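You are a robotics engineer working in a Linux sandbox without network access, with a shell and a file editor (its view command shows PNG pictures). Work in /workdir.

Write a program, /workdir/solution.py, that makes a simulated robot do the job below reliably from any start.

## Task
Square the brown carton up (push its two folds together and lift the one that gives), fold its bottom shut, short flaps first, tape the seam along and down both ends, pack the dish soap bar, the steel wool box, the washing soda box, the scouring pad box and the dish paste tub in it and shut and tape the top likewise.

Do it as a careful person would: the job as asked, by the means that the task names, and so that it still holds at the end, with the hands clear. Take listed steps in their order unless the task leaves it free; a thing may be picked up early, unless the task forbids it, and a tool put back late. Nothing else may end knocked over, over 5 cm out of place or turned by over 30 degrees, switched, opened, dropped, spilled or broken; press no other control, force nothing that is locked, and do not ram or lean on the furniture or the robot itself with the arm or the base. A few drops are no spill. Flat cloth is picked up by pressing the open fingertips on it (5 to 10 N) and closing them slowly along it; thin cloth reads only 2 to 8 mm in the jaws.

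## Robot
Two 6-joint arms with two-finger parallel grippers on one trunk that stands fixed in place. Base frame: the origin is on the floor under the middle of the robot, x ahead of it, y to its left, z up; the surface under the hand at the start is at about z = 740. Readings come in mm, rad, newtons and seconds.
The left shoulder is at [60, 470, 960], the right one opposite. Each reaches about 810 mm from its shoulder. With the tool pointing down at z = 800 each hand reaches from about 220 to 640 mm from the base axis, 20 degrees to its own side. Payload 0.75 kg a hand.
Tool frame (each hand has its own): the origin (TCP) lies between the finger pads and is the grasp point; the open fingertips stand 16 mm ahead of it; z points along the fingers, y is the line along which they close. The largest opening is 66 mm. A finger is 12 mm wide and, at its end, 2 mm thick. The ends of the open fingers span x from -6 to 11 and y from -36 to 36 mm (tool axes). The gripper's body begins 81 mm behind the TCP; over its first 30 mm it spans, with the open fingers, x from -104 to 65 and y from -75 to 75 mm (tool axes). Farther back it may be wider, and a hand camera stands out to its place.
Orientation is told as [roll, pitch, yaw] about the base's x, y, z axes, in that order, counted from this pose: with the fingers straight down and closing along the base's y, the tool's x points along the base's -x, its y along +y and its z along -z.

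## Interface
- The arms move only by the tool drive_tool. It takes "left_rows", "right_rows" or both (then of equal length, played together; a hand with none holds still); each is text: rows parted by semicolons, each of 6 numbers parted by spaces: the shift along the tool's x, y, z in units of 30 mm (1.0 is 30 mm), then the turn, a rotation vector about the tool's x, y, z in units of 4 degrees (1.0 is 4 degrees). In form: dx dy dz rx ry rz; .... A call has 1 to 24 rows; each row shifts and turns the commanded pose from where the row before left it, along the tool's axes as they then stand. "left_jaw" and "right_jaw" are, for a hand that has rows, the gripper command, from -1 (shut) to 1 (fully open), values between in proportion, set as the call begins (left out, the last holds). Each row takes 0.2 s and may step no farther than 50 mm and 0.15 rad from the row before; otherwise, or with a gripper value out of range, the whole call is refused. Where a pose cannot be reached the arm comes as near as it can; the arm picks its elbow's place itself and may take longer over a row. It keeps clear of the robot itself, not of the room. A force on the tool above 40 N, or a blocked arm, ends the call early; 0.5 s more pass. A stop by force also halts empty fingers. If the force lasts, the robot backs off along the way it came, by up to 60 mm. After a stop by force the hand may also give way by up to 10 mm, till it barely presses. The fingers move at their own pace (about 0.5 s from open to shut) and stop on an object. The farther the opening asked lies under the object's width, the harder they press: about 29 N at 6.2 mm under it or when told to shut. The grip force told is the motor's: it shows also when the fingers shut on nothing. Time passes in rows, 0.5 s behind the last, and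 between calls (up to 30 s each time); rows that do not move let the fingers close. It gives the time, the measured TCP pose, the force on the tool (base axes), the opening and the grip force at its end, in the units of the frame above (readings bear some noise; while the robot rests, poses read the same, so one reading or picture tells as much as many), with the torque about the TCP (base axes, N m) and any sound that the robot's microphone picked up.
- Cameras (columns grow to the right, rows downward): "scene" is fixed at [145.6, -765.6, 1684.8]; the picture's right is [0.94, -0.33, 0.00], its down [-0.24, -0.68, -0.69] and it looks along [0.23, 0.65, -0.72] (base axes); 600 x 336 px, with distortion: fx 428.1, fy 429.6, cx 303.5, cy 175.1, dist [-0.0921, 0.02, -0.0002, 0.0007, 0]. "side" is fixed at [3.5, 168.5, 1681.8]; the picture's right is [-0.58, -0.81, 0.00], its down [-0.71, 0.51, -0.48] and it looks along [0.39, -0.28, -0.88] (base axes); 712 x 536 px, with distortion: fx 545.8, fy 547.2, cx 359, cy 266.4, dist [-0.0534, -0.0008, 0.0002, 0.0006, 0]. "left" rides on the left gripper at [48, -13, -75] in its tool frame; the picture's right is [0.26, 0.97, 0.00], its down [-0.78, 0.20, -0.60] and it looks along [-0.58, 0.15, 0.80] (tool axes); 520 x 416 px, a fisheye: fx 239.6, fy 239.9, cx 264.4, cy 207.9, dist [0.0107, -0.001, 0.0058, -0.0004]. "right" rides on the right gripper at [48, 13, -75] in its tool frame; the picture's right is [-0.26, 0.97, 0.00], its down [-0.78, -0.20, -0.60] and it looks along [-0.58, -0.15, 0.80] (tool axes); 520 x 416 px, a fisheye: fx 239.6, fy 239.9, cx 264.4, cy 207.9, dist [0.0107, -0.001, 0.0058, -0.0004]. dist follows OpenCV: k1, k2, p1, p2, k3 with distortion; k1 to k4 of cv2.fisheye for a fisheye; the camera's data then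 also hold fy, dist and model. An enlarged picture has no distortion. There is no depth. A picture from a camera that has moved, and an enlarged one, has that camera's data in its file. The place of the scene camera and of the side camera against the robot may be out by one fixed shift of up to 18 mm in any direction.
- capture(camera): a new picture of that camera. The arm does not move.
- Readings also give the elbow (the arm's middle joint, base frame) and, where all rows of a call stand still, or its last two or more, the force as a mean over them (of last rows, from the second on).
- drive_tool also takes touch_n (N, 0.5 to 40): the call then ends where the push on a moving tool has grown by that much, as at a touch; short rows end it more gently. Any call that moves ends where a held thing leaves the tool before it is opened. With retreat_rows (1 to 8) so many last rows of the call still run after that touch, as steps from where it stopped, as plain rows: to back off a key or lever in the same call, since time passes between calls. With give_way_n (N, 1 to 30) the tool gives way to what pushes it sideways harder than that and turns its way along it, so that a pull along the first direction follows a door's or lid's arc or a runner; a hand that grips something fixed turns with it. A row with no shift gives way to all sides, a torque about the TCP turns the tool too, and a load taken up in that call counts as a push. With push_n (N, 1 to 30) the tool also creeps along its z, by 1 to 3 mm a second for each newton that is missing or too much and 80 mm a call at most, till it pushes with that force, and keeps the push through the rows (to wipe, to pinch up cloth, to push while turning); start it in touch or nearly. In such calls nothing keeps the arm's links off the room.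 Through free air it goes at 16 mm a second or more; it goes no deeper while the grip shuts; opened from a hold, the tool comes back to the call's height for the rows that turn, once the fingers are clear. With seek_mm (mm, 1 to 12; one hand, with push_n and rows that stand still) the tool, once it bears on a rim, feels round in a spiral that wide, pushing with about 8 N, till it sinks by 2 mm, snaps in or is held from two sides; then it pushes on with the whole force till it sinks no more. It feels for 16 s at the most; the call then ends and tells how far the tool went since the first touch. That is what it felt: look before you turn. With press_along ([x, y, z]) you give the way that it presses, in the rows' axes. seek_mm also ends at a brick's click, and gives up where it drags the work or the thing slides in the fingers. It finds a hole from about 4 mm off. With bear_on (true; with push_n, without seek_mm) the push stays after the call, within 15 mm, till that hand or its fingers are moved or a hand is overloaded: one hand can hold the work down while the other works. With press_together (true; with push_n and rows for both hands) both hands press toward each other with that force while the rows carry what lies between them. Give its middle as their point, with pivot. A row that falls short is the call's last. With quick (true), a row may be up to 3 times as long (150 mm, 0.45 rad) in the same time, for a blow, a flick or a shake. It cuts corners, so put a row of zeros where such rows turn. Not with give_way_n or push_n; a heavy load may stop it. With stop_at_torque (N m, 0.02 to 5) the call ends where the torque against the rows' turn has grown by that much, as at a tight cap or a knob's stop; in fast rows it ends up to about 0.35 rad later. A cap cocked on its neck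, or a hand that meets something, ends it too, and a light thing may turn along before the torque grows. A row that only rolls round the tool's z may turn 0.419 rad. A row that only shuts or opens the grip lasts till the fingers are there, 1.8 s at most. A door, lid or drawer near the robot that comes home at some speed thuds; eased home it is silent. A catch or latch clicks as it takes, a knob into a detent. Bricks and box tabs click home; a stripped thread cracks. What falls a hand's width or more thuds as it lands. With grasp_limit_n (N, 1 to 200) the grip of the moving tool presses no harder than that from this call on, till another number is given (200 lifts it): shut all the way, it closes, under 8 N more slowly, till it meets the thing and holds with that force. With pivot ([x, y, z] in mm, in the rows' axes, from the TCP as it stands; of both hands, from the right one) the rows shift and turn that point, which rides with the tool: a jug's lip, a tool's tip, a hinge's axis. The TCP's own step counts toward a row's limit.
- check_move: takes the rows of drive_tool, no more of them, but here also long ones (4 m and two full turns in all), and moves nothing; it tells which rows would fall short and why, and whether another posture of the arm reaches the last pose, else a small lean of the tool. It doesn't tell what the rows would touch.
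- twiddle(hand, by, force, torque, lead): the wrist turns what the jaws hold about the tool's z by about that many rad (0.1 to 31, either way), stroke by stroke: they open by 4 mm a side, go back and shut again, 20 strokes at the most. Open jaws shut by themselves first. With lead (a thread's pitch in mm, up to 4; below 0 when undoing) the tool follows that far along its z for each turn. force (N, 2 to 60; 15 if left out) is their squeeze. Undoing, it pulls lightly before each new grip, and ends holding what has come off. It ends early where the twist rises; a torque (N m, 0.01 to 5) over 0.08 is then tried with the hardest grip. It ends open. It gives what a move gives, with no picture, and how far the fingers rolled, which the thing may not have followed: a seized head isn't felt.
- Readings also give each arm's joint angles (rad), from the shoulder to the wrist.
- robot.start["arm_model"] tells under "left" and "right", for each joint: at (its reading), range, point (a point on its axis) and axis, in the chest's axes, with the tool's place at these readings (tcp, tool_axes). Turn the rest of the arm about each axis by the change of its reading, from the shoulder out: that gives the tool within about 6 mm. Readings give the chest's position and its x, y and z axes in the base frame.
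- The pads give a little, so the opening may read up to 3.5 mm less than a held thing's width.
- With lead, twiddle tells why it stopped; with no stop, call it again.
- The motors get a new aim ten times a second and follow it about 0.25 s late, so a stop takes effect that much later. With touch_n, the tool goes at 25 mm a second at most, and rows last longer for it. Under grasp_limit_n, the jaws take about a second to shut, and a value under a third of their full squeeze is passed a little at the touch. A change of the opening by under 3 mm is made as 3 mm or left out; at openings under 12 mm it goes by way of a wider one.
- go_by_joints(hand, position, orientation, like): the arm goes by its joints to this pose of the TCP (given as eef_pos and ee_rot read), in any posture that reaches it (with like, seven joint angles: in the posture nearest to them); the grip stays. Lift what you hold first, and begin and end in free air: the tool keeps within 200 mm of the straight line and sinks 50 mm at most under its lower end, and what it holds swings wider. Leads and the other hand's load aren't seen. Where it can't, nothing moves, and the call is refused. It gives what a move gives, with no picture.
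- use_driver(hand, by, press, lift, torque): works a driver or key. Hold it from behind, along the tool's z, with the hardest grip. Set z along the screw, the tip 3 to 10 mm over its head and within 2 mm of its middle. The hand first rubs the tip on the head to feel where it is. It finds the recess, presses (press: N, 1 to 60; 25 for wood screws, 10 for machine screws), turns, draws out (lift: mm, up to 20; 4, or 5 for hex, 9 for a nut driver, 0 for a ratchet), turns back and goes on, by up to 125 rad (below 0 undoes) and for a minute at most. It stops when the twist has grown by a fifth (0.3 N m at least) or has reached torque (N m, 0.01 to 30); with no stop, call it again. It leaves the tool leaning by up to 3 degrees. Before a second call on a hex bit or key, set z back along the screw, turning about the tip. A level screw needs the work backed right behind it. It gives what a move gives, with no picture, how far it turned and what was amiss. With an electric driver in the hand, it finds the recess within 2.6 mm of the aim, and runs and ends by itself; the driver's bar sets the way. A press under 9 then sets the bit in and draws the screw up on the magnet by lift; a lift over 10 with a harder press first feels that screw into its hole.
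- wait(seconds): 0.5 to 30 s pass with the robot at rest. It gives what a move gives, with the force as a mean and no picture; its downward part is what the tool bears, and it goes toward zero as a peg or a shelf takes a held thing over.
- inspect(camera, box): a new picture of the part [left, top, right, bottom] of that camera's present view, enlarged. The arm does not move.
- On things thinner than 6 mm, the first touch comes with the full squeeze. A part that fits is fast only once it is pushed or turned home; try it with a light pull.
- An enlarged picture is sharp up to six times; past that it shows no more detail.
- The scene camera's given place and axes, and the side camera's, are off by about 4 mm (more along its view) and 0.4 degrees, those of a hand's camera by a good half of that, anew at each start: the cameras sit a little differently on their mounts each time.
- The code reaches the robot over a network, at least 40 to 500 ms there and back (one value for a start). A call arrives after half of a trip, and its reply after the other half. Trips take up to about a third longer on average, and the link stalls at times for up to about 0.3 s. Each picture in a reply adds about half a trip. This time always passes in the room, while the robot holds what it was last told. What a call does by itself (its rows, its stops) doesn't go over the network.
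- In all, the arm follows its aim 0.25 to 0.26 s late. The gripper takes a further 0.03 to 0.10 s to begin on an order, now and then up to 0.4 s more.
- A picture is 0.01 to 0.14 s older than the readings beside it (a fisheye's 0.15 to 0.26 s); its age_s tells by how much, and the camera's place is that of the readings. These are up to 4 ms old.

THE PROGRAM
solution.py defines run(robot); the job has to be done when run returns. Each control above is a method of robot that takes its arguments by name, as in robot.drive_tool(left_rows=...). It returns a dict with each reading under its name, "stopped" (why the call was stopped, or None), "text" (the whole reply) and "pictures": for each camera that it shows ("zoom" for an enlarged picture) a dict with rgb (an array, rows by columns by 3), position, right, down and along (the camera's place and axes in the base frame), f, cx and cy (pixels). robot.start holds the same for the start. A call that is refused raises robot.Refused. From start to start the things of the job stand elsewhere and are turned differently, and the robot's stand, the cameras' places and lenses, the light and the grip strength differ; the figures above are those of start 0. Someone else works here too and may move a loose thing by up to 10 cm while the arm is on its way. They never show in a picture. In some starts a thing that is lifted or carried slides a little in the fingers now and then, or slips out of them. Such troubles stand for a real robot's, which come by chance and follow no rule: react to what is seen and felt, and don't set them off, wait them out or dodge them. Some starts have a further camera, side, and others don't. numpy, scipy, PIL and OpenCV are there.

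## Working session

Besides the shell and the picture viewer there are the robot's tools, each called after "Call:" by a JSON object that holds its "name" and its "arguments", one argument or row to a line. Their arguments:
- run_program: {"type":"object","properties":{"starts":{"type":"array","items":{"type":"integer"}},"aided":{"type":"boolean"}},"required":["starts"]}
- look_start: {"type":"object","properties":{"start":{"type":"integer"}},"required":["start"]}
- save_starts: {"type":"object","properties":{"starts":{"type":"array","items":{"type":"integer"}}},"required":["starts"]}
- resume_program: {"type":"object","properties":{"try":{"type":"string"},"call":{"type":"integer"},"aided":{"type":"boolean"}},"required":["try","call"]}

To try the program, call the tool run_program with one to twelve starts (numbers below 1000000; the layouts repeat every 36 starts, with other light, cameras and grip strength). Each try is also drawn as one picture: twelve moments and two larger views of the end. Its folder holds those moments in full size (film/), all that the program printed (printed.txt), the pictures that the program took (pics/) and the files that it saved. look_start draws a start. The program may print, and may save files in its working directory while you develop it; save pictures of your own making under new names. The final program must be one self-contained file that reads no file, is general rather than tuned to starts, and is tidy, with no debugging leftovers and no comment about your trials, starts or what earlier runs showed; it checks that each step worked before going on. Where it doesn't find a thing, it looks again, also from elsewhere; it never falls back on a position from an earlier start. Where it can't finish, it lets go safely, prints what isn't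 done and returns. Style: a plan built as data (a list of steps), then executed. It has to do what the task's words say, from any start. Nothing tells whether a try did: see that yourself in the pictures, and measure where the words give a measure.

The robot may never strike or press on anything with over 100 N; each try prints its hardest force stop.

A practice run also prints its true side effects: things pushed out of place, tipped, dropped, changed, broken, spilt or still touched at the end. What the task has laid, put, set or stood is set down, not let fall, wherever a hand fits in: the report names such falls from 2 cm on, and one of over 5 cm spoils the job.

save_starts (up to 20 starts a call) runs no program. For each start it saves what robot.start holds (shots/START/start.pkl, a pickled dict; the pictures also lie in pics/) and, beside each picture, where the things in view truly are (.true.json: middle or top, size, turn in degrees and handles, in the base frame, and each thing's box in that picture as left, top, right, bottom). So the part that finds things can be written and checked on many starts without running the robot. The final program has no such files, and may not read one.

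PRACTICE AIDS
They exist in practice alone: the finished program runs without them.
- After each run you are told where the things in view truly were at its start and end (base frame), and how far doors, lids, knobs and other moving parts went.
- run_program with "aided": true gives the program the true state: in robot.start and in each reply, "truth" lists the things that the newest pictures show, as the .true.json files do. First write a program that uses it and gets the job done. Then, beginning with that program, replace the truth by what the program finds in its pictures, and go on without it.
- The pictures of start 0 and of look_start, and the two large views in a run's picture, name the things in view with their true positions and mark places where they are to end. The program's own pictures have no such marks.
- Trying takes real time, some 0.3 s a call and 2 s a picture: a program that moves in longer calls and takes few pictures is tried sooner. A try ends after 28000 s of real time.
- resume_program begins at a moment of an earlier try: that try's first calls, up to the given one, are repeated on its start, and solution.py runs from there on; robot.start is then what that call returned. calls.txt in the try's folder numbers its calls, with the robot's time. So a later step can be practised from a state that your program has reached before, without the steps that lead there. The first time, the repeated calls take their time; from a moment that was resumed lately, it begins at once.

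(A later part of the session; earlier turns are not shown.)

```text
truly, parts that move: brown carton left bottom flap turns from 90 (shut) to 0 (open) degrees: 0 at the start, 0 to 147 on the way, 89.6 at the end; brown carton left wall turns from 90 (shut) to 0 (open) degrees: 2 at the start, 2 to 135 on the way, 87.3 at the end; brown carton front bottom flap turns from 90 (shut) to 0 (open) degrees: 0 at the start, 0 to 90.4 on the way, 41.5 at the end; brown carton left top flap turns from 90 (shut) to 0 (open) degrees: 0 at the start, 0 to 1.5 on the way, 1.4 at the end; brown carton front top flap turns from 90 (shut) to 0 (open) degrees: 0 at the start, 0 to 7.9 on the way, 2.8 at the end; brown carton back bottom flap turns from 90 (shut) to 0 (open) degrees: 0 at the start, -5.9 to 90.4 on the way, 52.9 at the end; brown carton back wall turns from 90 (shut) to 0 (open) degrees: 178 at the start, 45 to 178 on the way, 92.7 at the end; brown carton right bottom flap turns from 90 (shut) to 0 (open) degrees: -0 at the start, -0 to 147.3 on the way, 88.7 at the end
Could not clear the work area: a move was stopped: stopped in row 5 (right hand): the held thing left the tool; the commanded pose is now the measured one
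Could not tape the bottom: no tape comes off the roll
Could not lay the tape gun ready for the bottom: the standing carton was not found
Could not lay the tape gun ready for the bottom: the standing carton was not found
Could not lay the tape gun ready for the bottom: the standing carton was not found
Not done: lay the tape gun ready for the bottom; fold the long bottom flaps; take the tape gun for the bottom; tape the bottom; lay the tape gun down after the bottom; see the bottom taped without gaps; turn the carton over; place it for packing; pack the dish soap bar at the left end; pack the scouring pad box at the right end; pack the washing soda box between them; pack the steel wool box on the scouring pads; pack the dish paste tub on the washing soda; place the carton for closing; fold the short top flaps; lay the tape gun ready for the top; fold the long top flaps; take the tape gun for the top; tape the top; lay the tape gun down after the top; see the top taped without gaps; put the tape gun back

start 4460: the program ran to its end; ended at 1230 s after 580 calls; force stops 0; side effects: none; picture: runs/082_start4460/film.png
truly, at the start (base frame, mm): brown carton middle [456.0, 107.0, 742.0], turned -92.0 degrees; dish soap bar middle [329.0, -247.0, 755.0], turned -96.0 degrees; brown carton inside top [411.0, 108.0, 813.0], turned -92.0 degrees; steel wool box middle [413.0, -175.0, 760.0], turned -85.0 degrees; washing soda box middle [503.0, -219.0, 758.0], turned -88.0 degrees; scouring pad box middle [710.0, -228.0, 759.0], turned 3.0 degrees; dish paste tub middle [613.0, -216.0, 759.0], turned -34.0 degrees; brown carton back bottom flap middle [366.0, -30.0, 751.0], turned to 0.0 degrees (shut 90.0, open 0.0); brown carton right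 wall middle [451.0, -63.0, 744.0], turned to 2.0 degrees (shut 90.0, open 0.0); brown carton back wall middle [452.0, -33.0, 751.0], turned to 178.0 degrees (shut 90.0, open 0.0); brown carton left bottom flap middle [374.0, 139.0, 748.0], turned to 0.0 degrees (shut 90.0, open 0.0); brown carton front bottom flap middle [370.0, 109.0, 742.0], turned to 0.0 degrees (shut 90.0, open 0.0); brown carton right top flap middle [534.0, -65.0, 744.0], turned to -0.0 degrees (shut 90.0, open 0.0); folded blue t-shirt middle [461.0, -424.0, 770.0], turned -89.0 degrees; brown carton back top flap middle [538.0, -35.0, 751.0], turned to 0.0 degrees (shut 90.0, open 0.0); brown carton left wall middle [457.0, 137.0, 748.0], turned to 2.0 degrees (shut 90.0, open 0.0)
truly, at the end (base frame, mm): brown carton middle [392.0, 70.0, 792.0], turned -44.0 degrees; dish soap bar middle [317.0, 65.0, 762.0], turned -136.0 degrees; brown carton inside top [343.0, 18.0, 748.0], turned -44.0 degrees; steel wool box middle [407.0, -22.0, 805.0], turned -133.0 degrees; washing soda box middle [368.0, 35.0, 761.0], turned -132.0 degrees; scouring pad box middle [401.0, -19.0, 766.0], turned 46.0 degrees; dish paste tub middle [365.0, 33.0, 798.0], turned -25.0 degrees; brown carton right top flap middle [392.0, -31.0, 839.0], turned to 90.0 degrees (shut 90.0, open 0.0); brown carton back top flap middle [322.0, -12.0, 843.0], turned to 90.1 degrees (shut 90.0, open 0.0); brown carton left top flap middle [298.0, 63.0, 839.0], turned to 90.0 degrees (shut 90.0, open 0.0); brown carton front top flap middle [368.0, 44.0, 843.0], turned to 90.3 degrees (shut 90.0, open 0.0); brown carton right wall middle [418.0, -55.0, 792.0], turned to 87.4 degrees (shut 90.0, open 0.0); brown carton back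 wall middle [297.0, -38.0, 792.0], turned to 92.6 degrees (shut 90.0, open 0.0); brown carton left wall middle [271.0, 86.0, 792.0], turned to 87.4 degrees (shut 90.0, open 0.0); brown carton left bottom flap middle [298.0, 63.0, 745.0], turned to 89.7 degrees (shut 90.0, open 0.0); brown carton back bottom flap middle [322.0, -12.0, 742.0], turned to 90.0 degrees (shut 90.0, open 0.0)
truly, parts that move: brown carton back bottom flap turns from 90 (shut) to 0 (open) degrees: 0 at the start, -10.6 to 90.4 on the way, 90 at the end; brown carton right wall turns from 90 (shut) to 0 (open) degrees: 2 at the start, 2 to 135 on the way, 87.4 at the end; brown carton back wall turns from 90 (shut) to 0 (open) degrees: 178 at the start, 45 to 178 on the way, 92.6 at the end; brown carton left bottom flap turns from 90 (shut) to 0 (open) degrees: 0 at the start, 0 to 147.8 on the way, 89.7 at the end; brown carton front bottom flap turns from 90 (shut) to 0 (open) degrees: 0 at the start, 0 to 90.4 on the way, 90 at the end; brown carton right top flap turns from 90 (shut) to 0 (open) degrees: -0 at the start, -0 to 103.3 on the way, 90 at the end; brown carton back top flap turns from 90 (shut) to 0 (open) degrees: 0 at the start, -0.1 to 90.4 on the way, 90.1 at the end; brown carton left wall turns from 90 (shut) to 0 (open) degrees: 2 at the start, 2 to 135 on the way, 87.4 at the end
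Could not clear the work area: a move was stopped: stopped in row 7 (right hand): the held thing left the tool; the commanded pose is now the measured one
The carton is packed and taped.
```

```bash
cd /workdir; ls runs | tail -15; for s in 4303 4342 4421; do echo == $s; cat runs/082_start$s/printed.txt; done
```

```text
081_start3338
081_start3368
081_start3387
082_start4034
082_start4074
082_start4112
082_start4150
082_start4187
082_start4226
082_start4265
082_start4303
082_start4342
082_start4383
082_start4421
082_start4460
== 4303
Could not pack the steel wool box on the scouring pads: the steel wool box has fallen beside the carton
Could not pack the steel wool box on the scouring pads: the steel wool box does not lie flat
Could not pack the steel wool box on the scouring pads: the steel wool box does not lie flat
Not done: pack the steel wool box on the scouring pads; pack the dish paste tub on the washing soda; place the carton for closing; fold the short top flaps; lay the tape gun ready for the top; fold the long top flaps; take the tape gun for the top; tape the top; lay the tape gun down after the top; see the top taped without gaps; put the tape gun back
== 4342
Could not tape the bottom: no tape comes off the roll
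Could not lay the tape gun ready for the bottom: the standing carton was not found
Could not lay the tape gun ready for the bottom: the standing carton was not found
Could not lay the tape gun ready for the bottom: the standing carton was not found
Not done: lay the tape gun ready for the bottom; fold the long bottom flaps; take the tape gun for the bottom; tape the bottom; lay the tape gun down after the bottom; see the bottom taped without gaps; turn the carton over; place it for packing; pack the dish soap bar at the left end; pack the scouring pad box at the right end; pack the washing soda box between them; pack the steel wool box on the scouring pads; pack the dish paste tub on the washing soda; place the carton for closing; fold the short top flaps; lay the tape gun ready for the top; fold the long top flaps; take the tape gun for the top; tape the top; lay the tape gun down after the top; see the top taped without gaps; put the tape gun back
== 4421
Could not clear the work area: a move was stopped: stopped in row 5 (right hand): the held thing left the tool; the commanded pose is now the measured one
Could not tape the bottom: no tape comes off the roll
Could not lay the tape gun ready for the bottom: the standing carton was not found
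Could not lay the tape gun ready for the bottom: the standing carton was not found
Could not lay the tape gun ready for the bottom: the standing carton was not found
Not done: lay the tape gun ready for the bottom; fold the long bottom flaps; take the tape gun for the bottom; tape the bottom; lay the tape gun down after the bottom; see the bottom taped without gaps; turn the carton over; place it for packing; pack the dish soap bar at the left end; pack the scouring pad box at the right end; pack the washing soda box between them; pack the steel wool box on the scouring pads; pack the dish paste tub on the washing soda; place the carton for closing; fold the short top flaps; lay the tape gun ready for the top; fold the long top flaps; take the tape gun for the top; tape the top; lay the tape gun down after the top; see the top taped without gaps; put the tape gun back
```

```bash
cd /workdir; cat src/n_gun.py
```

```text
# ---------------------------------------------------------------- the tape gun

END_GRIP, MID_GRIP = -165, -113                        # places along the handle
READY_YAW = 62
HANGING_DIP = {ON_FLAPS: 36, ON_BOTTOM: 41}            # the steeper the fingers cross the handle, the firmer they hold it


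def on_handle(gun, s, dip, lift=0):
    return way(gun.at(s, HANDLE_SIDE, 768 + lift), pointing(gun.yaw, dip))


def see_gun(job, guess, hand="right"):
    job.gun = job.eyes.gun(guess, hand, job.hinge + 110 if job.hinge else 860)


def if_held(job, action):
    """The action, to be left out once the gun has slipped from the fingers."""
    return lambda: job.rig.opening("right") > 5 and action()


def drag(rig, hand, touch, slide, newtons, postures=()):
    """Press a fingertip on a thing's top and move it sideways: a flat thing slides, a tall one tips over."""
    arm = rig.arms[hand]
    for R in [*postures, *(on_edge(bearing(touch - arm.shoulder) + turned, 46) for turned in (25, 15, 0))]:
        if all(arm.reaches(way(place, R), 578) for place in (touch, touch + slide)):
            break
    back = 110 * Z - 60 * unit(at_height(R[:, 2], 0))
    rig.go(hand, way(touch + back, R), way(touch + 25 * Z, R), jaw=0)
    rig.settle(hand)
    rig.go(hand, way(touch + 3 * Z, R), way(touch - 2 * Z, R, -newtons * Z), step=6, hold=1)
    rig.go(hand, way(touch - 2 * Z + slide, R, newtons * (0.5 * unit(slide) - Z)), step=6, hold=1)
    rig.go(hand, way(touch + slide + 20 * Z, R), way(touch + slide + back, R), step=20)


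def handle_distance(job, gun):
    return np.hypot(*(gun.at(HANDLE_END, HANDLE_SIDE, 0) - job.rig.arms["right"].shoulder)[:2])


def nearer(gun):
    """The gun a little nearer to the right arm, without coming into the carton's room."""
    return Spot(gun.centre - 4 * (heading(READY_YAW) if gun.centre[0] > 600 else Y), gun.yaw)


def draw_gun_nearer(job):
    """Where the right hand cannot get round the handle, the left drags the gun by a fingertip over its weight."""
    shoulder, reach = at_height(job.rig.arms["left"].shoulder, 797), 731
    for _ in range(4):
        goal = job.gun
        while handle_distance(job, goal) > 700:
            goal = nearer(goal)
        start, end = (gun.at(-22, -11, 797) - shoulder for gun in (job.gun, goal))
        touch, beyond = capped(start, reach), np.linalg.norm(start) - reach
        if handle_distance(job, job.gun) < 728 or beyond > 45:
            return
        slide = -(beyond + 8) * unit(start) if beyond > 8 else capped(end, reach) - touch
        job.rig.park("right")
        drag(job.rig, "left", shoulder + touch, slide, 7)
        job.note("dragged", at=job.gun.at(-60, 0, 780))
        see_gun(job, Spot(job.gun.centre + slide, job.gun.yaw), "left")
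        job.rig.park("left")


def swing_handle(job, gun, yaw):
    """Hook a finger round the end of the handle and swing the gun about its roll. Gives where it should lie now."""
    rig, side = job.rig, np.sign(gun.yaw - yaw)

    def hooked(angle, slack=0, lift=0):
        corner = Spot(gun.centre, angle).at(HANDLE_END, HANDLE_SIDE - 10 * side, 772 + lift)
        for ease in np.linspace(0, 1, 11):
            azimuth, dip = min(angle, 62) - 24 * ease, 48 - 16 * ease
            if side < 0:
                azimuth = min(angle, 70) - 20 * ease
            waypoint = way(corner + 12 * heading(azimuth if side > 0 else angle) + side * (31 - slack) * heading(azimuth + 90),
                           pointing(azimuth, dip))
            if rig.arms["right"].reaches(waypoint, 572 + 16 * ease):
                break
        return waypoint

    def over(waypoint):
        """Above the waypoint: back toward the arm where the handle is far off, away from the carton where it is near."""
        return shifted(waypoint, vec(np.interp(waypoint[0][0], [535, 600], [30, -60]), -50, 95))

    rig.go("right", over(hooked(gun.yaw, 10)), hooked(gun.yaw, 10, 35), jaw=66)
    rig.settle("right")
    rig.go("right", hooked(gun.yaw, 10), step=10)
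    rig.go("right", *[hooked(angle) for angle in np.linspace(gun.yaw, yaw, 6)], step=8, hold=1)
    job.note("swung", at=gun.at(-60, 0, 780))
    rig.go("right", hooked(yaw, 15), shifted(hooked(yaw, 15), vec(0, -10, 35)), over(hooked(yaw, 15)), step=20)
    return Spot(gun.centre, yaw)


def take_handle(job, gun, s, dip):
    rig = job.rig
    rig.go("right", shifted(on_handle(gun, s, dip), 130 * Z - 50 * gun.along), on_handle(gun, s, dip, 35), jaw=56)
    rig.settle("right")
    require(rig.reach_down("right", on_handle(gun, s, dip)), "the fingers do not get round the handle of the tape gun")
    rig.grip("right", 0, grasp_limit_n=200)
    job.note("gripped", at=gun.at(-60, 0, 780))
    require_handle(job)


def require_handle(job):
    require(15 < job.rig.opening("right") < 30, "the handle of the tape gun is not in the fingers")


def let_handle_go(job):
    p, R, _ = job.rig.aim("right")
    job.rig.go("right", (p, R, NO_PUSH), jaw=56, hold=2)
    job.held = job.put_down = None
    job.rig.go("right", (p + 45 * Z - 15 * R[:, 2], R, NO_PUSH), (p + 120 * Z - 60 * R[:, 2], R, NO_PUSH), step=20)


def handle_dip(job, gun, s):
    """The steepest dip at which the right hand reaches that place on the handle, if any."""
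    return next((dip for dip in range(48, 35, -2) if job.rig.arms["right"].reaches(on_handle(gun, s, dip), 580)), None)


def slide_gun(job, start, goal):
    """Take the gun by the end of its handle and slide it over the table. Gives where it should lie now."""
    take_handle(job, start, END_GRIP, handle_dip(job, start, END_GRIP))
    stages = [start.toward(goal, share) for share in np.linspace(0.25, 1, 4)]
    job.rig.go("right", *[on_handle(gun, END_GRIP, handle_dip(job, gun, END_GRIP) or 36, 2) for gun in stages],
               step=8, spin=3, hold=1)
    let_handle_go(job)
    return goal


def move_gun(job, gun, goal):
    """Slide the gun as far toward the goal as the hand reaches, or else swing its handle to where it can be taken."""
    if gun.yaw < READY_YAW + 10 and handle_dip(job, gun, END_GRIP):
        stages = (gun.toward(goal, share) for share in np.linspace(1, 0, 21))
        return slide_gun(job, gun, next(stage for stage in stages if handle_dip(job, stage, END_GRIP)))
    return swing_handle(job, gun, min(READY_YAW, gun.yaw - 8))


def can_lift(job, gun, stretch):
    return gun.yaw < READY_YAW + 10 and job.rig.arms["right"].stretch(*on_handle(gun, MID_GRIP, 47)[:2]) < stretch


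def ready_place(job):
    gun = Spot(job.gun.centre, min(job.gun.yaw, READY_YAW))
    while not can_lift(job, gun, 526):
        gun = nearer(gun)
    return gun


def lay_gun_ready(job):
    """Bring the gun to lie so that the right hand can lift it by the middle of its handle."""
    for _ in range(6):
        if can_lift(job, job.gun, 542):
            return
        see_gun(job, move_gun(job, job.gun, ready_place(job)))
    raise Trouble("the tape gun does not come within reach")


def make_gun_ready(job):
    see_gun(job, job.gun)
    draw_gun_nearer(job)
    lay_gun_ready(job)
    job.rig.park()


def hang(job):
    """The dip of the fingers at which the held gun hangs plumb."""
    return np.degrees(np.arctan2(job.held[1][2, 0], job.held[1][0, 0]))


def swing_plumb(job, grip, dip):
    """With the fingers at that dip, ease their hold on the handle till the gun has swung plumb, and see how it sits."""
    rig = job.rig
    rig.go("right", way(job.lane().at(215, -90, 1075), pointing(job.box.yaw - 90, dip), 5 * Z), step=10, spin=3, hold=3)
    rig.grip("right", 0, grasp_limit_n=14)
    hold_lid(job, 72)
    rig.grip("right", 0, grasp_limit_n=200)
    rig.arms["right"].trim = np.zeros(6)
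    down = unit(rig.pose("right")[1].T @ -Z * [1, 0, 1])
    axes = np.c_[down, Y, np.cross(down, Y)]
    job.held = TIP - 3 * Z - axes @ vec(grip[0], HANDLE_SIDE, grip[2]), axes
    job.put_down = if_held(job, lambda: break_off_taping(job))
    require_handle(job)
    job.held = job.eyes.held_gun(*job.held)


def take_gun(job):
    """Lift the gun by its handle and let it hang between the fingers."""
    rig = job.rig
    see_gun(job, job.gun)
    lay_gun_ready(job)
    take_handle(job, job.gun, MID_GRIP, 47)
    gun, wanted = job.gun, HANGING_DIP[job.hinge]
    grip = gun.local(rig.tip("right", TIP - 3 * Z))
    lift = [way(gun.at(MID_GRIP - back, HANDLE_SIDE, z), pointing(gun.yaw, dip), carried * Z)
            for back, z, dip, carried in ((0, 768, 47, 0), (12, 790, 47, 3), (45, 880, 46, 3), (85, 1000, 42, 5), (105, 1050, 38, 5))]

    def lower_again():
        rig.go("right", *[stage for stage in lift[::-1] if stage[0][2] < rig.pose("right")[0][2] + 10], step=8, spin=3, hold=1)
        let_handle_go(job)

    job.gun_lifted, job.put_down = True, if_held(job, lower_again)
    rig.go("right", *lift[1:], step=10, spin=3, hold=1)
    require(rig.lag("right")[2] > -40, "the tape gun does not come up")
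    swing_plumb(job, grip, wanted)
    if hang(job) > wanted + 8:
        swing_plumb(job, grip, max(2 * wanted + 3 - hang(job), 22))
    job.note("plumb %d" % hang(job), at=job.lane().at(215, -90, 975))
    require(lid_is_held(job), "the long flaps are not held down")


def roller(job):
    """Where on the lane, and how high above the lid's hinges, the roller is if the gun has not given in the fingers."""
    (p, R), (origin, axes) = job.rig.pose("right"), job.held
    return job.lane().local(p + R @ (origin + axes @ ROLLER)) - job.hinge * Z


def rolling(job, s, z, lean, forward=0, up=0, t=0):
    """A waypoint with the held gun's roller on the lane, the handle leaning forward and the roller pushing so."""
    lane, (origin, axes) = job.lane(), job.held
    along = -Z * cos(lean) - lane.along * sin(lean)
    R = np.c_[along, np.cross(lane.across, along), lane.across] @ axes.T
    p, R, push = way(lane.at(s, t, job.hinge + z), R, forward * lane.along + (up + 1) * Z, origin + axes @ ROLLER)
    return p, R, push + wrench(R, origin + axes @ GUN_WEIGHT_AT, 5 * Z)


def tape_seam(job):
    """Roll the gun up the near end wall, along the seam and down the far end wall, and tear the tape off."""
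    rig, aside = job.rig, np.zeros(3)

    def roll(*stages, step=5):
        """Keeps the roller to the seam, and tells how many rips of unrolling tape were heard."""
        rig.sounds = ""
        rig.go("right", *[shifted(rolling(job, *stage), aside) for stage in stages], step=step, spin=3, hold=2)
        aside[:] = capped(aside - 0.6 * roller(job)[1] * job.lane().across, 15)
        job.note("roll %d %d" % stages[-1][:2], at=job.lane().at(stages[-1][0], 0, job.hinge + 50), size=400)
        require_handle(job)
        return rig.sounds.count("rip")

    def hover(*stages):
        roll(*stages, step=9)
        aside[:] = 0
        rig.settle("right")

    def up_near_wall():
        """The handle is pried against the fingers to press the roller on the wall."""
        rips = 0
        for pry, enough in ((28, 2), (38, 1), (48, 1)):
            hover((-136, -15, 12), (-133, -66, 6))
            pressed = [(pry - 116, z, lean - pry / 4, 6, 2, -pry / 6) for z, lean in ((-57, 11), (-45, 12), (-34, 15), (-10, 24))]
            rips += roll((-120, -63, 6), *pressed[:2], step=6) + roll(*pressed[2:])
            if rips >= enough:
                return

    def along_top(rips, *stages):
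        """Press the roller on the lid and run it through the places, each with its lean."""
        level = np.clip(roller(job)[2] + 2, 3, 12)
        for more in (0, 2, 4):
            if more:
                roll(*[(s, 24, lean) for s, lean in stages[::-1]], step=8)
            pressed = [(s, level - 2 * more, lean, 2, -np.interp(lean, [25, 42], [10, 9]) - more) for s, lean in stages]
            if roll(*pressed, step=6) >= rips:
                return
        raise Trouble("no tape comes off the roll")

    def down_far_wall():
        """The gun lies nearly level and pushes the roller on the wall by its length."""
        hover((134, 10, 62), (136, -12, 82))
        roll((120, -12, 82), (106, -14, 82, -7), step=7)
        z = -14
        for _ in range(3):
            if roller(job)[2] > -46:
                z -= min(roller(job)[2] + 54, 45)
                roll((106, z, 82, -7, -2))

    rig.go("right", rolling(job, 150, 35, 15, t=-70), rolling(job, -40, 35, 18, t=-60), rolling(job, -142, 25, 18), step=15, spin=3)
    up_near_wall()
    roll((-123, -4, 22), (-120, 24, 22), (-95, 26, 21), step=7)
    aside[:] = 0
    rig.settle("right")
    along_top(1, (-93, 21), (-45, 11))
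    rig.go("left", on_lid(job, 55, -9, 18), on_lid(job, 45, 48, 18), on_lid(job, 45, 50, 2, 8), step=10, hold=1)
    along_top(2, (-45, 11), (-20, 12), (35, 26))
    along_top(1, (35, 26), (85, 40), (108, 46))
    job.flaps, job.taped = SHUT, True
    with suppress(Trouble):
        down_far_wall()
    roll((150, -50, 55), (215, -20, 20), step=8)
    rig.go("left", on_lid(job, 45, 50, 20), on_lid(job, 20, 110, 90), step=20)
    rig.park("left")


def break_off_taping(job):
    """Bring the gun clear of the carton from wherever the taping stopped, and lay it down."""
    s, t, z = roller(job)
    if s < 160:
        clear = (150, z, 55) if s > 100 else (1.2 * s, 35, np.interp(s, [0, 120], [15, 45]))
        job.rig.go("right", rolling(job, *clear, t=t), rolling(job, 200, 35, 18, t=-60), step=10, spin=3)
    lay_gun_down(job)


def lay_gun_down(job):
    """Stand the gun on its roller and let it lean over till it lies where it was taken."""
    rig, gun = job.rig, job.gun
    if not job.held:
        return
    origin, axes = job.held
    length = np.linalg.norm((origin + axes @ ROLLER - TIP) * [1, 0, 1])
    plumb = hang(job)

    def lowering(ahead, height, dip, carried):
        return way(gun.at(MID_GRIP + ahead, HANDLE_SIDE, height), pointing(gun.yaw, dip), carried * Z)

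    def propped(tilt):
        return TABLE + 10 + length * cos(tilt) + 25 * sin(tilt)

    def let_it_lie():
        rig.go("right", lowering(0, 850, 28, 3), lowering(0, 800, 42, 3), lowering(0, 768, 47, 1), step=7, spin=3, hold=2)
        let_handle_go(job)

    rig.go("right", lowering(-20, TABLE + length + 70, plumb, 5), lowering(35, TABLE + length + 45, plumb - 22, 5), step=12, spin=3)
    rig.go("right", lowering(45, propped(24), plumb - 20, 4), step=6, spin=3, hold=1)
    job.put_down = if_held(job, let_it_lie)
    rig.go("right", lowering(0, propped(42), 10, 3), step=6, spin=3, hold=1)
    let_it_lie()
    see_gun(job, gun)
    job.gun_lifted = False


def retrieve_gun(job):
    """Get a gun that has slipped from the fingers flat on its side, and back to where it was taken."""
    rig, place = job.rig, job.gun
    for _ in range(7):
        gun, height, pitch, roll = job.eyes.fallen_gun(job.hinge + 120)
        if roll < -45:
            drag(rig, "right", gun.at(0, 0, height + 56), -75 * gun.across, 6, [pointing(gun.yaw - 25, dip) for dip in (60, 52, 44)])
        elif max(abs(pitch), abs(roll)) > 3.5:
            drag(rig, "right", gun.at(0, 0, height + 28), capped(place.centre + 20 * place.along - gun.centre, 90), 7)
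        elif gun.near(place, 50, 14):
            job.gun, job.gun_lifted = gun, False
            return rig.park()
        else:
            move_gun(job, gun, place)
        job.note("retrieving", at=FALL_AREA)
    raise Trouble("the fallen tape gun does not come back to its place")


def check_tape(job):
    job.see_box(job.box, SHUT, (50, 89, 50, 89))
    views = job.eyes.from_aside(HANDS) + job.eyes.look("right", job.box.at(-60, 0, job.hinge), ((-45, 48, 280),), job.hinge + 60)
    job.rig.park()
    require(not job.eyes.tape_gaps(views, job.box, job.hinge), "the tape has gaps")


def put_gun_back(job):
    """Slide the lying gun back to where it was found, and swing its handle back as far as the hand reaches."""
    home = job.gun_home
    yaw = next((yaw for yaw in home.yaw - np.arange(3, 16) if handle_distance(job, Spot(home.centre, yaw)) < 735), home.yaw - 16)
    see_gun(job, job.gun)
    for _ in range(5):
        gun, back = job.gun, Spot(home.centre, job.gun.yaw)
        if gun.near(Spot(home.centre, yaw), 26, 8):
            break
        see_gun(job, swing_handle(job, gun, yaw) if gun.near(back, 22, 90) else move_gun(job, gun, back))
    job.rig.park()
    require(job.gun.near(home, 40, 25), "the tape gun is not back in its place")
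```

View /workdir/runs/082_start4342/film.png

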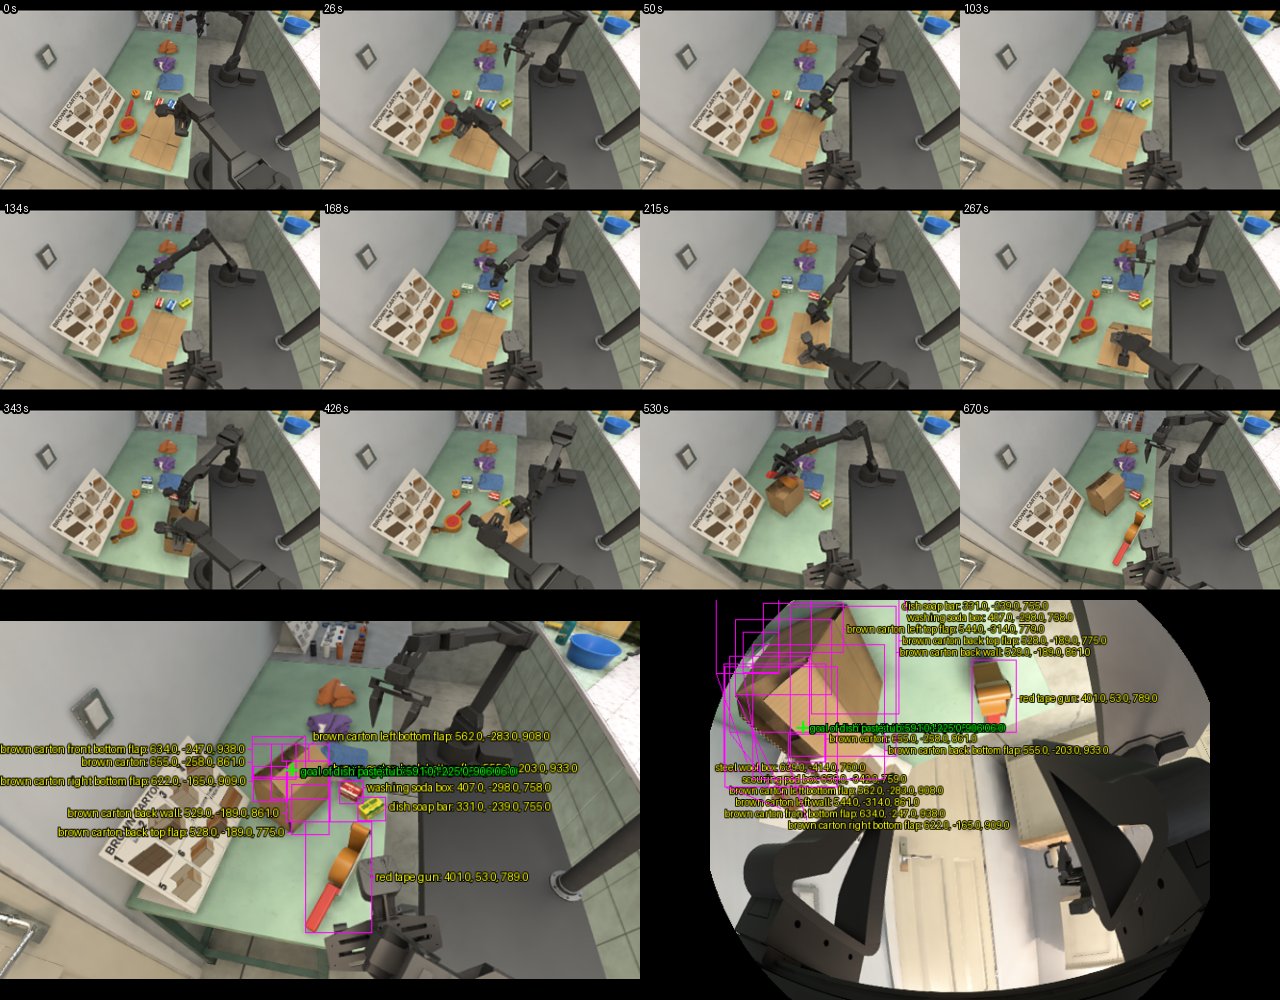

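```bash
cd /workdir; ls runs/082_start4342 runs/082_start4342/film; ls runs/082_start4342/pics | wc -l; wc -l runs/082_start4342/calls.txt; cut -c1-200 runs/082_start4342/calls.txt | sed -n '1,8p'; cat runs/082_start4342/*.txt | head -0; ls runs/082_start4342/pics | tail -40
```

```text
runs/082_start4342:
calls.txt
film
film.png
pics
printed.txt
solution.py

runs/082_start4342/film:
00_0s.png
01_26s.png
02_50s.png
03_103s.png
04_134s.png
05_168s.png
06_215s.png
07_267s.png
08_343s.png
09_426s.png
10_530s.png
11_670s.png
140
286 runs/082_start4342/calls.txt
1 4.3 s drive_tool
2 4.5 s capture
3 4.9 s capture
4 7.2 s drive_tool
5 7.4 s capture
6 10.3 s drive_tool
7 10.5 s capture
8 14.2 s drive_tool
257_left.json
257_left.png
258_right.json
258_right.png
291_left.json
291_left.png
292_right.json
292_right.png
294_left.json
294_left.png
297_left.json
297_left.png
300_right.json
300_right.png
302_right.json
302_right.png
304_left.json
304_left.png
306_right.json
306_right.png
308_left.json
308_left.png
310_left.json
310_left.png
313_right.json
313_right.png
315_right.json
315_right.png
317_left.json
317_left.png
319_right.json
319_right.png
321_left.json
321_left.png
323_left.json
323_left.png
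326_right.json
326_right.png
328_right.json
328_right.png
```

```bash
cd /workdir; sed -n '205,262p' runs/082_start4342/calls.txt | tr '\n' ';'; echo; ls runs/082_start4342/pics | grep png | tr '\n' ' '; echo; echo; sed -n '205,290p' runs/082_start4421/calls.txt | tr '\n' ';'; echo; ls runs/082_start4421/pics | grep png | tr '\n' ' '; ls runs/082_start4421/film
```

```text
205 438.2 s capture;206 441.0 s drive_tool;207 441.2 s capture;208 444.4 s drive_tool;209 445.7 s drive_tool;210 446.8 s drive_tool;211 447.9 s drive_tool;212 449.5 s drive_tool;213 451.0 s drive_tool;214 455.1 s drive_tool;215 459.0 s drive_tool;216 462.9 s drive_tool;217 464.2 s drive_tool;218 466.6 s drive_tool;219 467.8 s drive_tool;220 468.0 s capture;221 468.4 s capture;222 472.4 s drive_tool;223 475.9 s drive_tool;224 479.4 s drive_tool;225 480.5 s drive_tool;226 481.6 s drive_tool;227 482.7 s drive_tool;228 486.0 s drive_tool;229 489.9 s drive_tool;230 493.4 s drive_tool;231 494.5 s drive_tool;232 495.6 s drive_tool;233 496.6 s drive_tool;234 499.1 s drive_tool;235 501.6 s drive_tool;236 504.3 s drive_tool;237 507.0 s drive_tool;238 509.7 s drive_tool;239 511.6 s drive_tool;240 513.9 s drive_tool;241 516.6 s drive_tool;242 520.3 s drive_tool;243 524.0 s drive_tool;244 529.5 s drive_tool;245 532.0 s drive_tool;246 533.2 s drive_tool;247 536.4 s drive_tool;248 539.7 s drive_tool;249 542.8 s drive_tool;250 544.1 s drive_tool;251 544.3 s capture;252 544.6 s capture;253 555.1 s drive_tool;254 555.3 s capture;255 557.9 s drive_tool;256 558.1 s capture;257 560.2 s drive_tool;258 562.1 s drive_tool;259 562.3 s capture;260 564.9 s drive_tool;261 565.1 s capture;262 567.1 s drive_tool;
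000_left.png 000_right.png 000_scene.png 000_side.png 002_left.png 003_right.png 006_left.png 008_left.png 011_left.png 013_left.png 016_left.png 018_left.png 021_left.png 023_left.png 027_right.png 030_right.png 032_right.png 035_right.png 037_right.png 040_right.png 042_right.png 044_right.png 049_right.png 051_right.png 054_right.png 056_right.png 059_right.png 066_right.png 084_right.png 091_right.png 107_right.png 114_right.png 128_left.png 129_right.png 137_left.png 138_right.png 165_left.png 166_right.png 177_left.png 178_right.png 190_left.png 191_right.png 193_right.png 201_right.png 214_right.png 216_left.png 217_right.png 233_left.png 241_right.png 243_right.png 257_left.png 258_right.png 291_left.png 292_right.png 294_left.png 297_left.png 300_right.png 302_right.png 304_left.png 306_right.png 308_left.png 310_left.png 313_right.png 315_right.png 317_left.png 319_right.png 321_left.png 323_left.png 326_right.png 328_right.png 

205 431.5 s drive_tool;206 432.5 s drive_tool;207 433.5 s drive_tool;208 434.5 s drive_tool;209 435.9 s drive_tool;210 436.9 s drive_tool;211 437.9 s drive_tool;212 438.9 s drive_tool;213 440.3 s drive_tool;214 443.2 s drive_tool;215 444.2 s drive_tool;216 445.2 s drive_tool;217 446.6 s drive_tool;218 449.0 s drive_tool;219 450.1 s drive_tool;220 451.1 s drive_tool;221 452.1 s drive_tool;222 456.3 s drive_tool;223 457.9 s drive_tool;224 459.2 s drive_tool;225 461.2 s drive_tool;226 461.3 s capture;227 464.8 s drive_tool;228 465.8 s drive_tool;229 466.8 s drive_tool;230 467.8 s drive_tool;231 472.1 s drive_tool;232 476.1 s drive_tool;233 479.1 s drive_tool;234 481.3 s drive_tool;235 483.5 s drive_tool;236 483.6 s capture;237 486.2 s drive_tool;238 486.3 s capture;239 489.3 s drive_tool;240 490.3 s drive_tool;241 491.4 s drive_tool;242 492.4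 s drive_tool;243 493.8 s drive_tool;244 494.8 s drive_tool;245 495.8 s drive_tool;246 497.2 s drive_tool;247 501.2 s drive_tool;248 505.0 s drive_tool;249 508.9 s drive_tool;250 510.1 s drive_tool;251 512.3 s drive_tool;252 513.5 s drive_tool;253 513.6 s capture;254 513.8 s capture;255 516.0 s drive_tool;256 517.2 s drive_tool;257 518.2 s drive_tool;258 519.4 s drive_tool;259 519.5 s capture;260 519.7 s capture;261 523.7 s drive_tool;262 527.1 s drive_tool;263 530.5 s drive_tool;264 531.5 s drive_tool;265 532.5 s drive_tool;266 533.5 s drive_tool;267 536.8 s drive_tool;268 540.5 s drive_tool;269 543.9 s drive_tool;270 544.9 s drive_tool;271 545.9 s drive_tool;272 546.9 s drive_tool;273 549.3 s drive_tool;274 551.8 s drive_tool;275 554.4 s drive_tool;276 557.0 s drive_tool;277 559.6 s drive_tool;278 561.3 s drive_tool;279 563.5 s drive_tool;280 566.1 s drive_tool;281 569.8 s drive_tool;282 573.4 s drive_tool;283 579.3 s drive_tool;284 581.7 s drive_tool;285 584.5 s drive_tool;286 587.4 s drive_tool;287 589.5 s drive_tool;288 591.4 s drive_tool;289 592.6 s drive_tool;290 595.2 s drive_tool;
000_left.png 000_right.png 000_scene.png 000_side.png 002_left.png 003_right.png 006_left.png 008_left.png 011_left.png 013_left.png 015_left.png 018_left.png 020_left.png 022_left.png 026_right.png 029_right.png 031_right.png 034_right.png 036_right.png 039_right.png 041_right.png 043_right.png 048_right.png 050_right.png 053_right.png 055_right.png 058_right.png 061_right.png 078_right.png 084_right.png 089_right.png 094_right.png 106_left.png 107_right.png 109_right.png 111_right.png 114_right.png 116_right.png 119_right.png 121_right.png 123_right.png 125_right.png 128_right.png 130_right.png 132_right.png 139_right.png 154_left.png 155_right.png 163_left.png 164_right.png 189_left.png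 190_right.png 202_left.png 203_right.png 214_left.png 215_right.png 217_right.png 225_right.png 234_right.png 236_left.png 237_right.png 261_left.png 272_right.png 274_right.png 290_left.png 291_right.png 296_left.png 297_right.png 333_left.png 334_right.png 336_left.png 338_left.png 341_right.png 343_right.png 345_left.png 347_right.png 349_left.png 351_left.png 354_right.png 356_right.png 358_left.png 360_right.png 362_left.png 364_left.png 367_right.png 369_right.png 00_0s.png
01_28s.png
02_53s.png
03_104s.png
04_132s.png
05_165s.png
06_227s.png
07_283s.png
08_362s.png
09_456s.png
10_566s.png
11_725s.png
```

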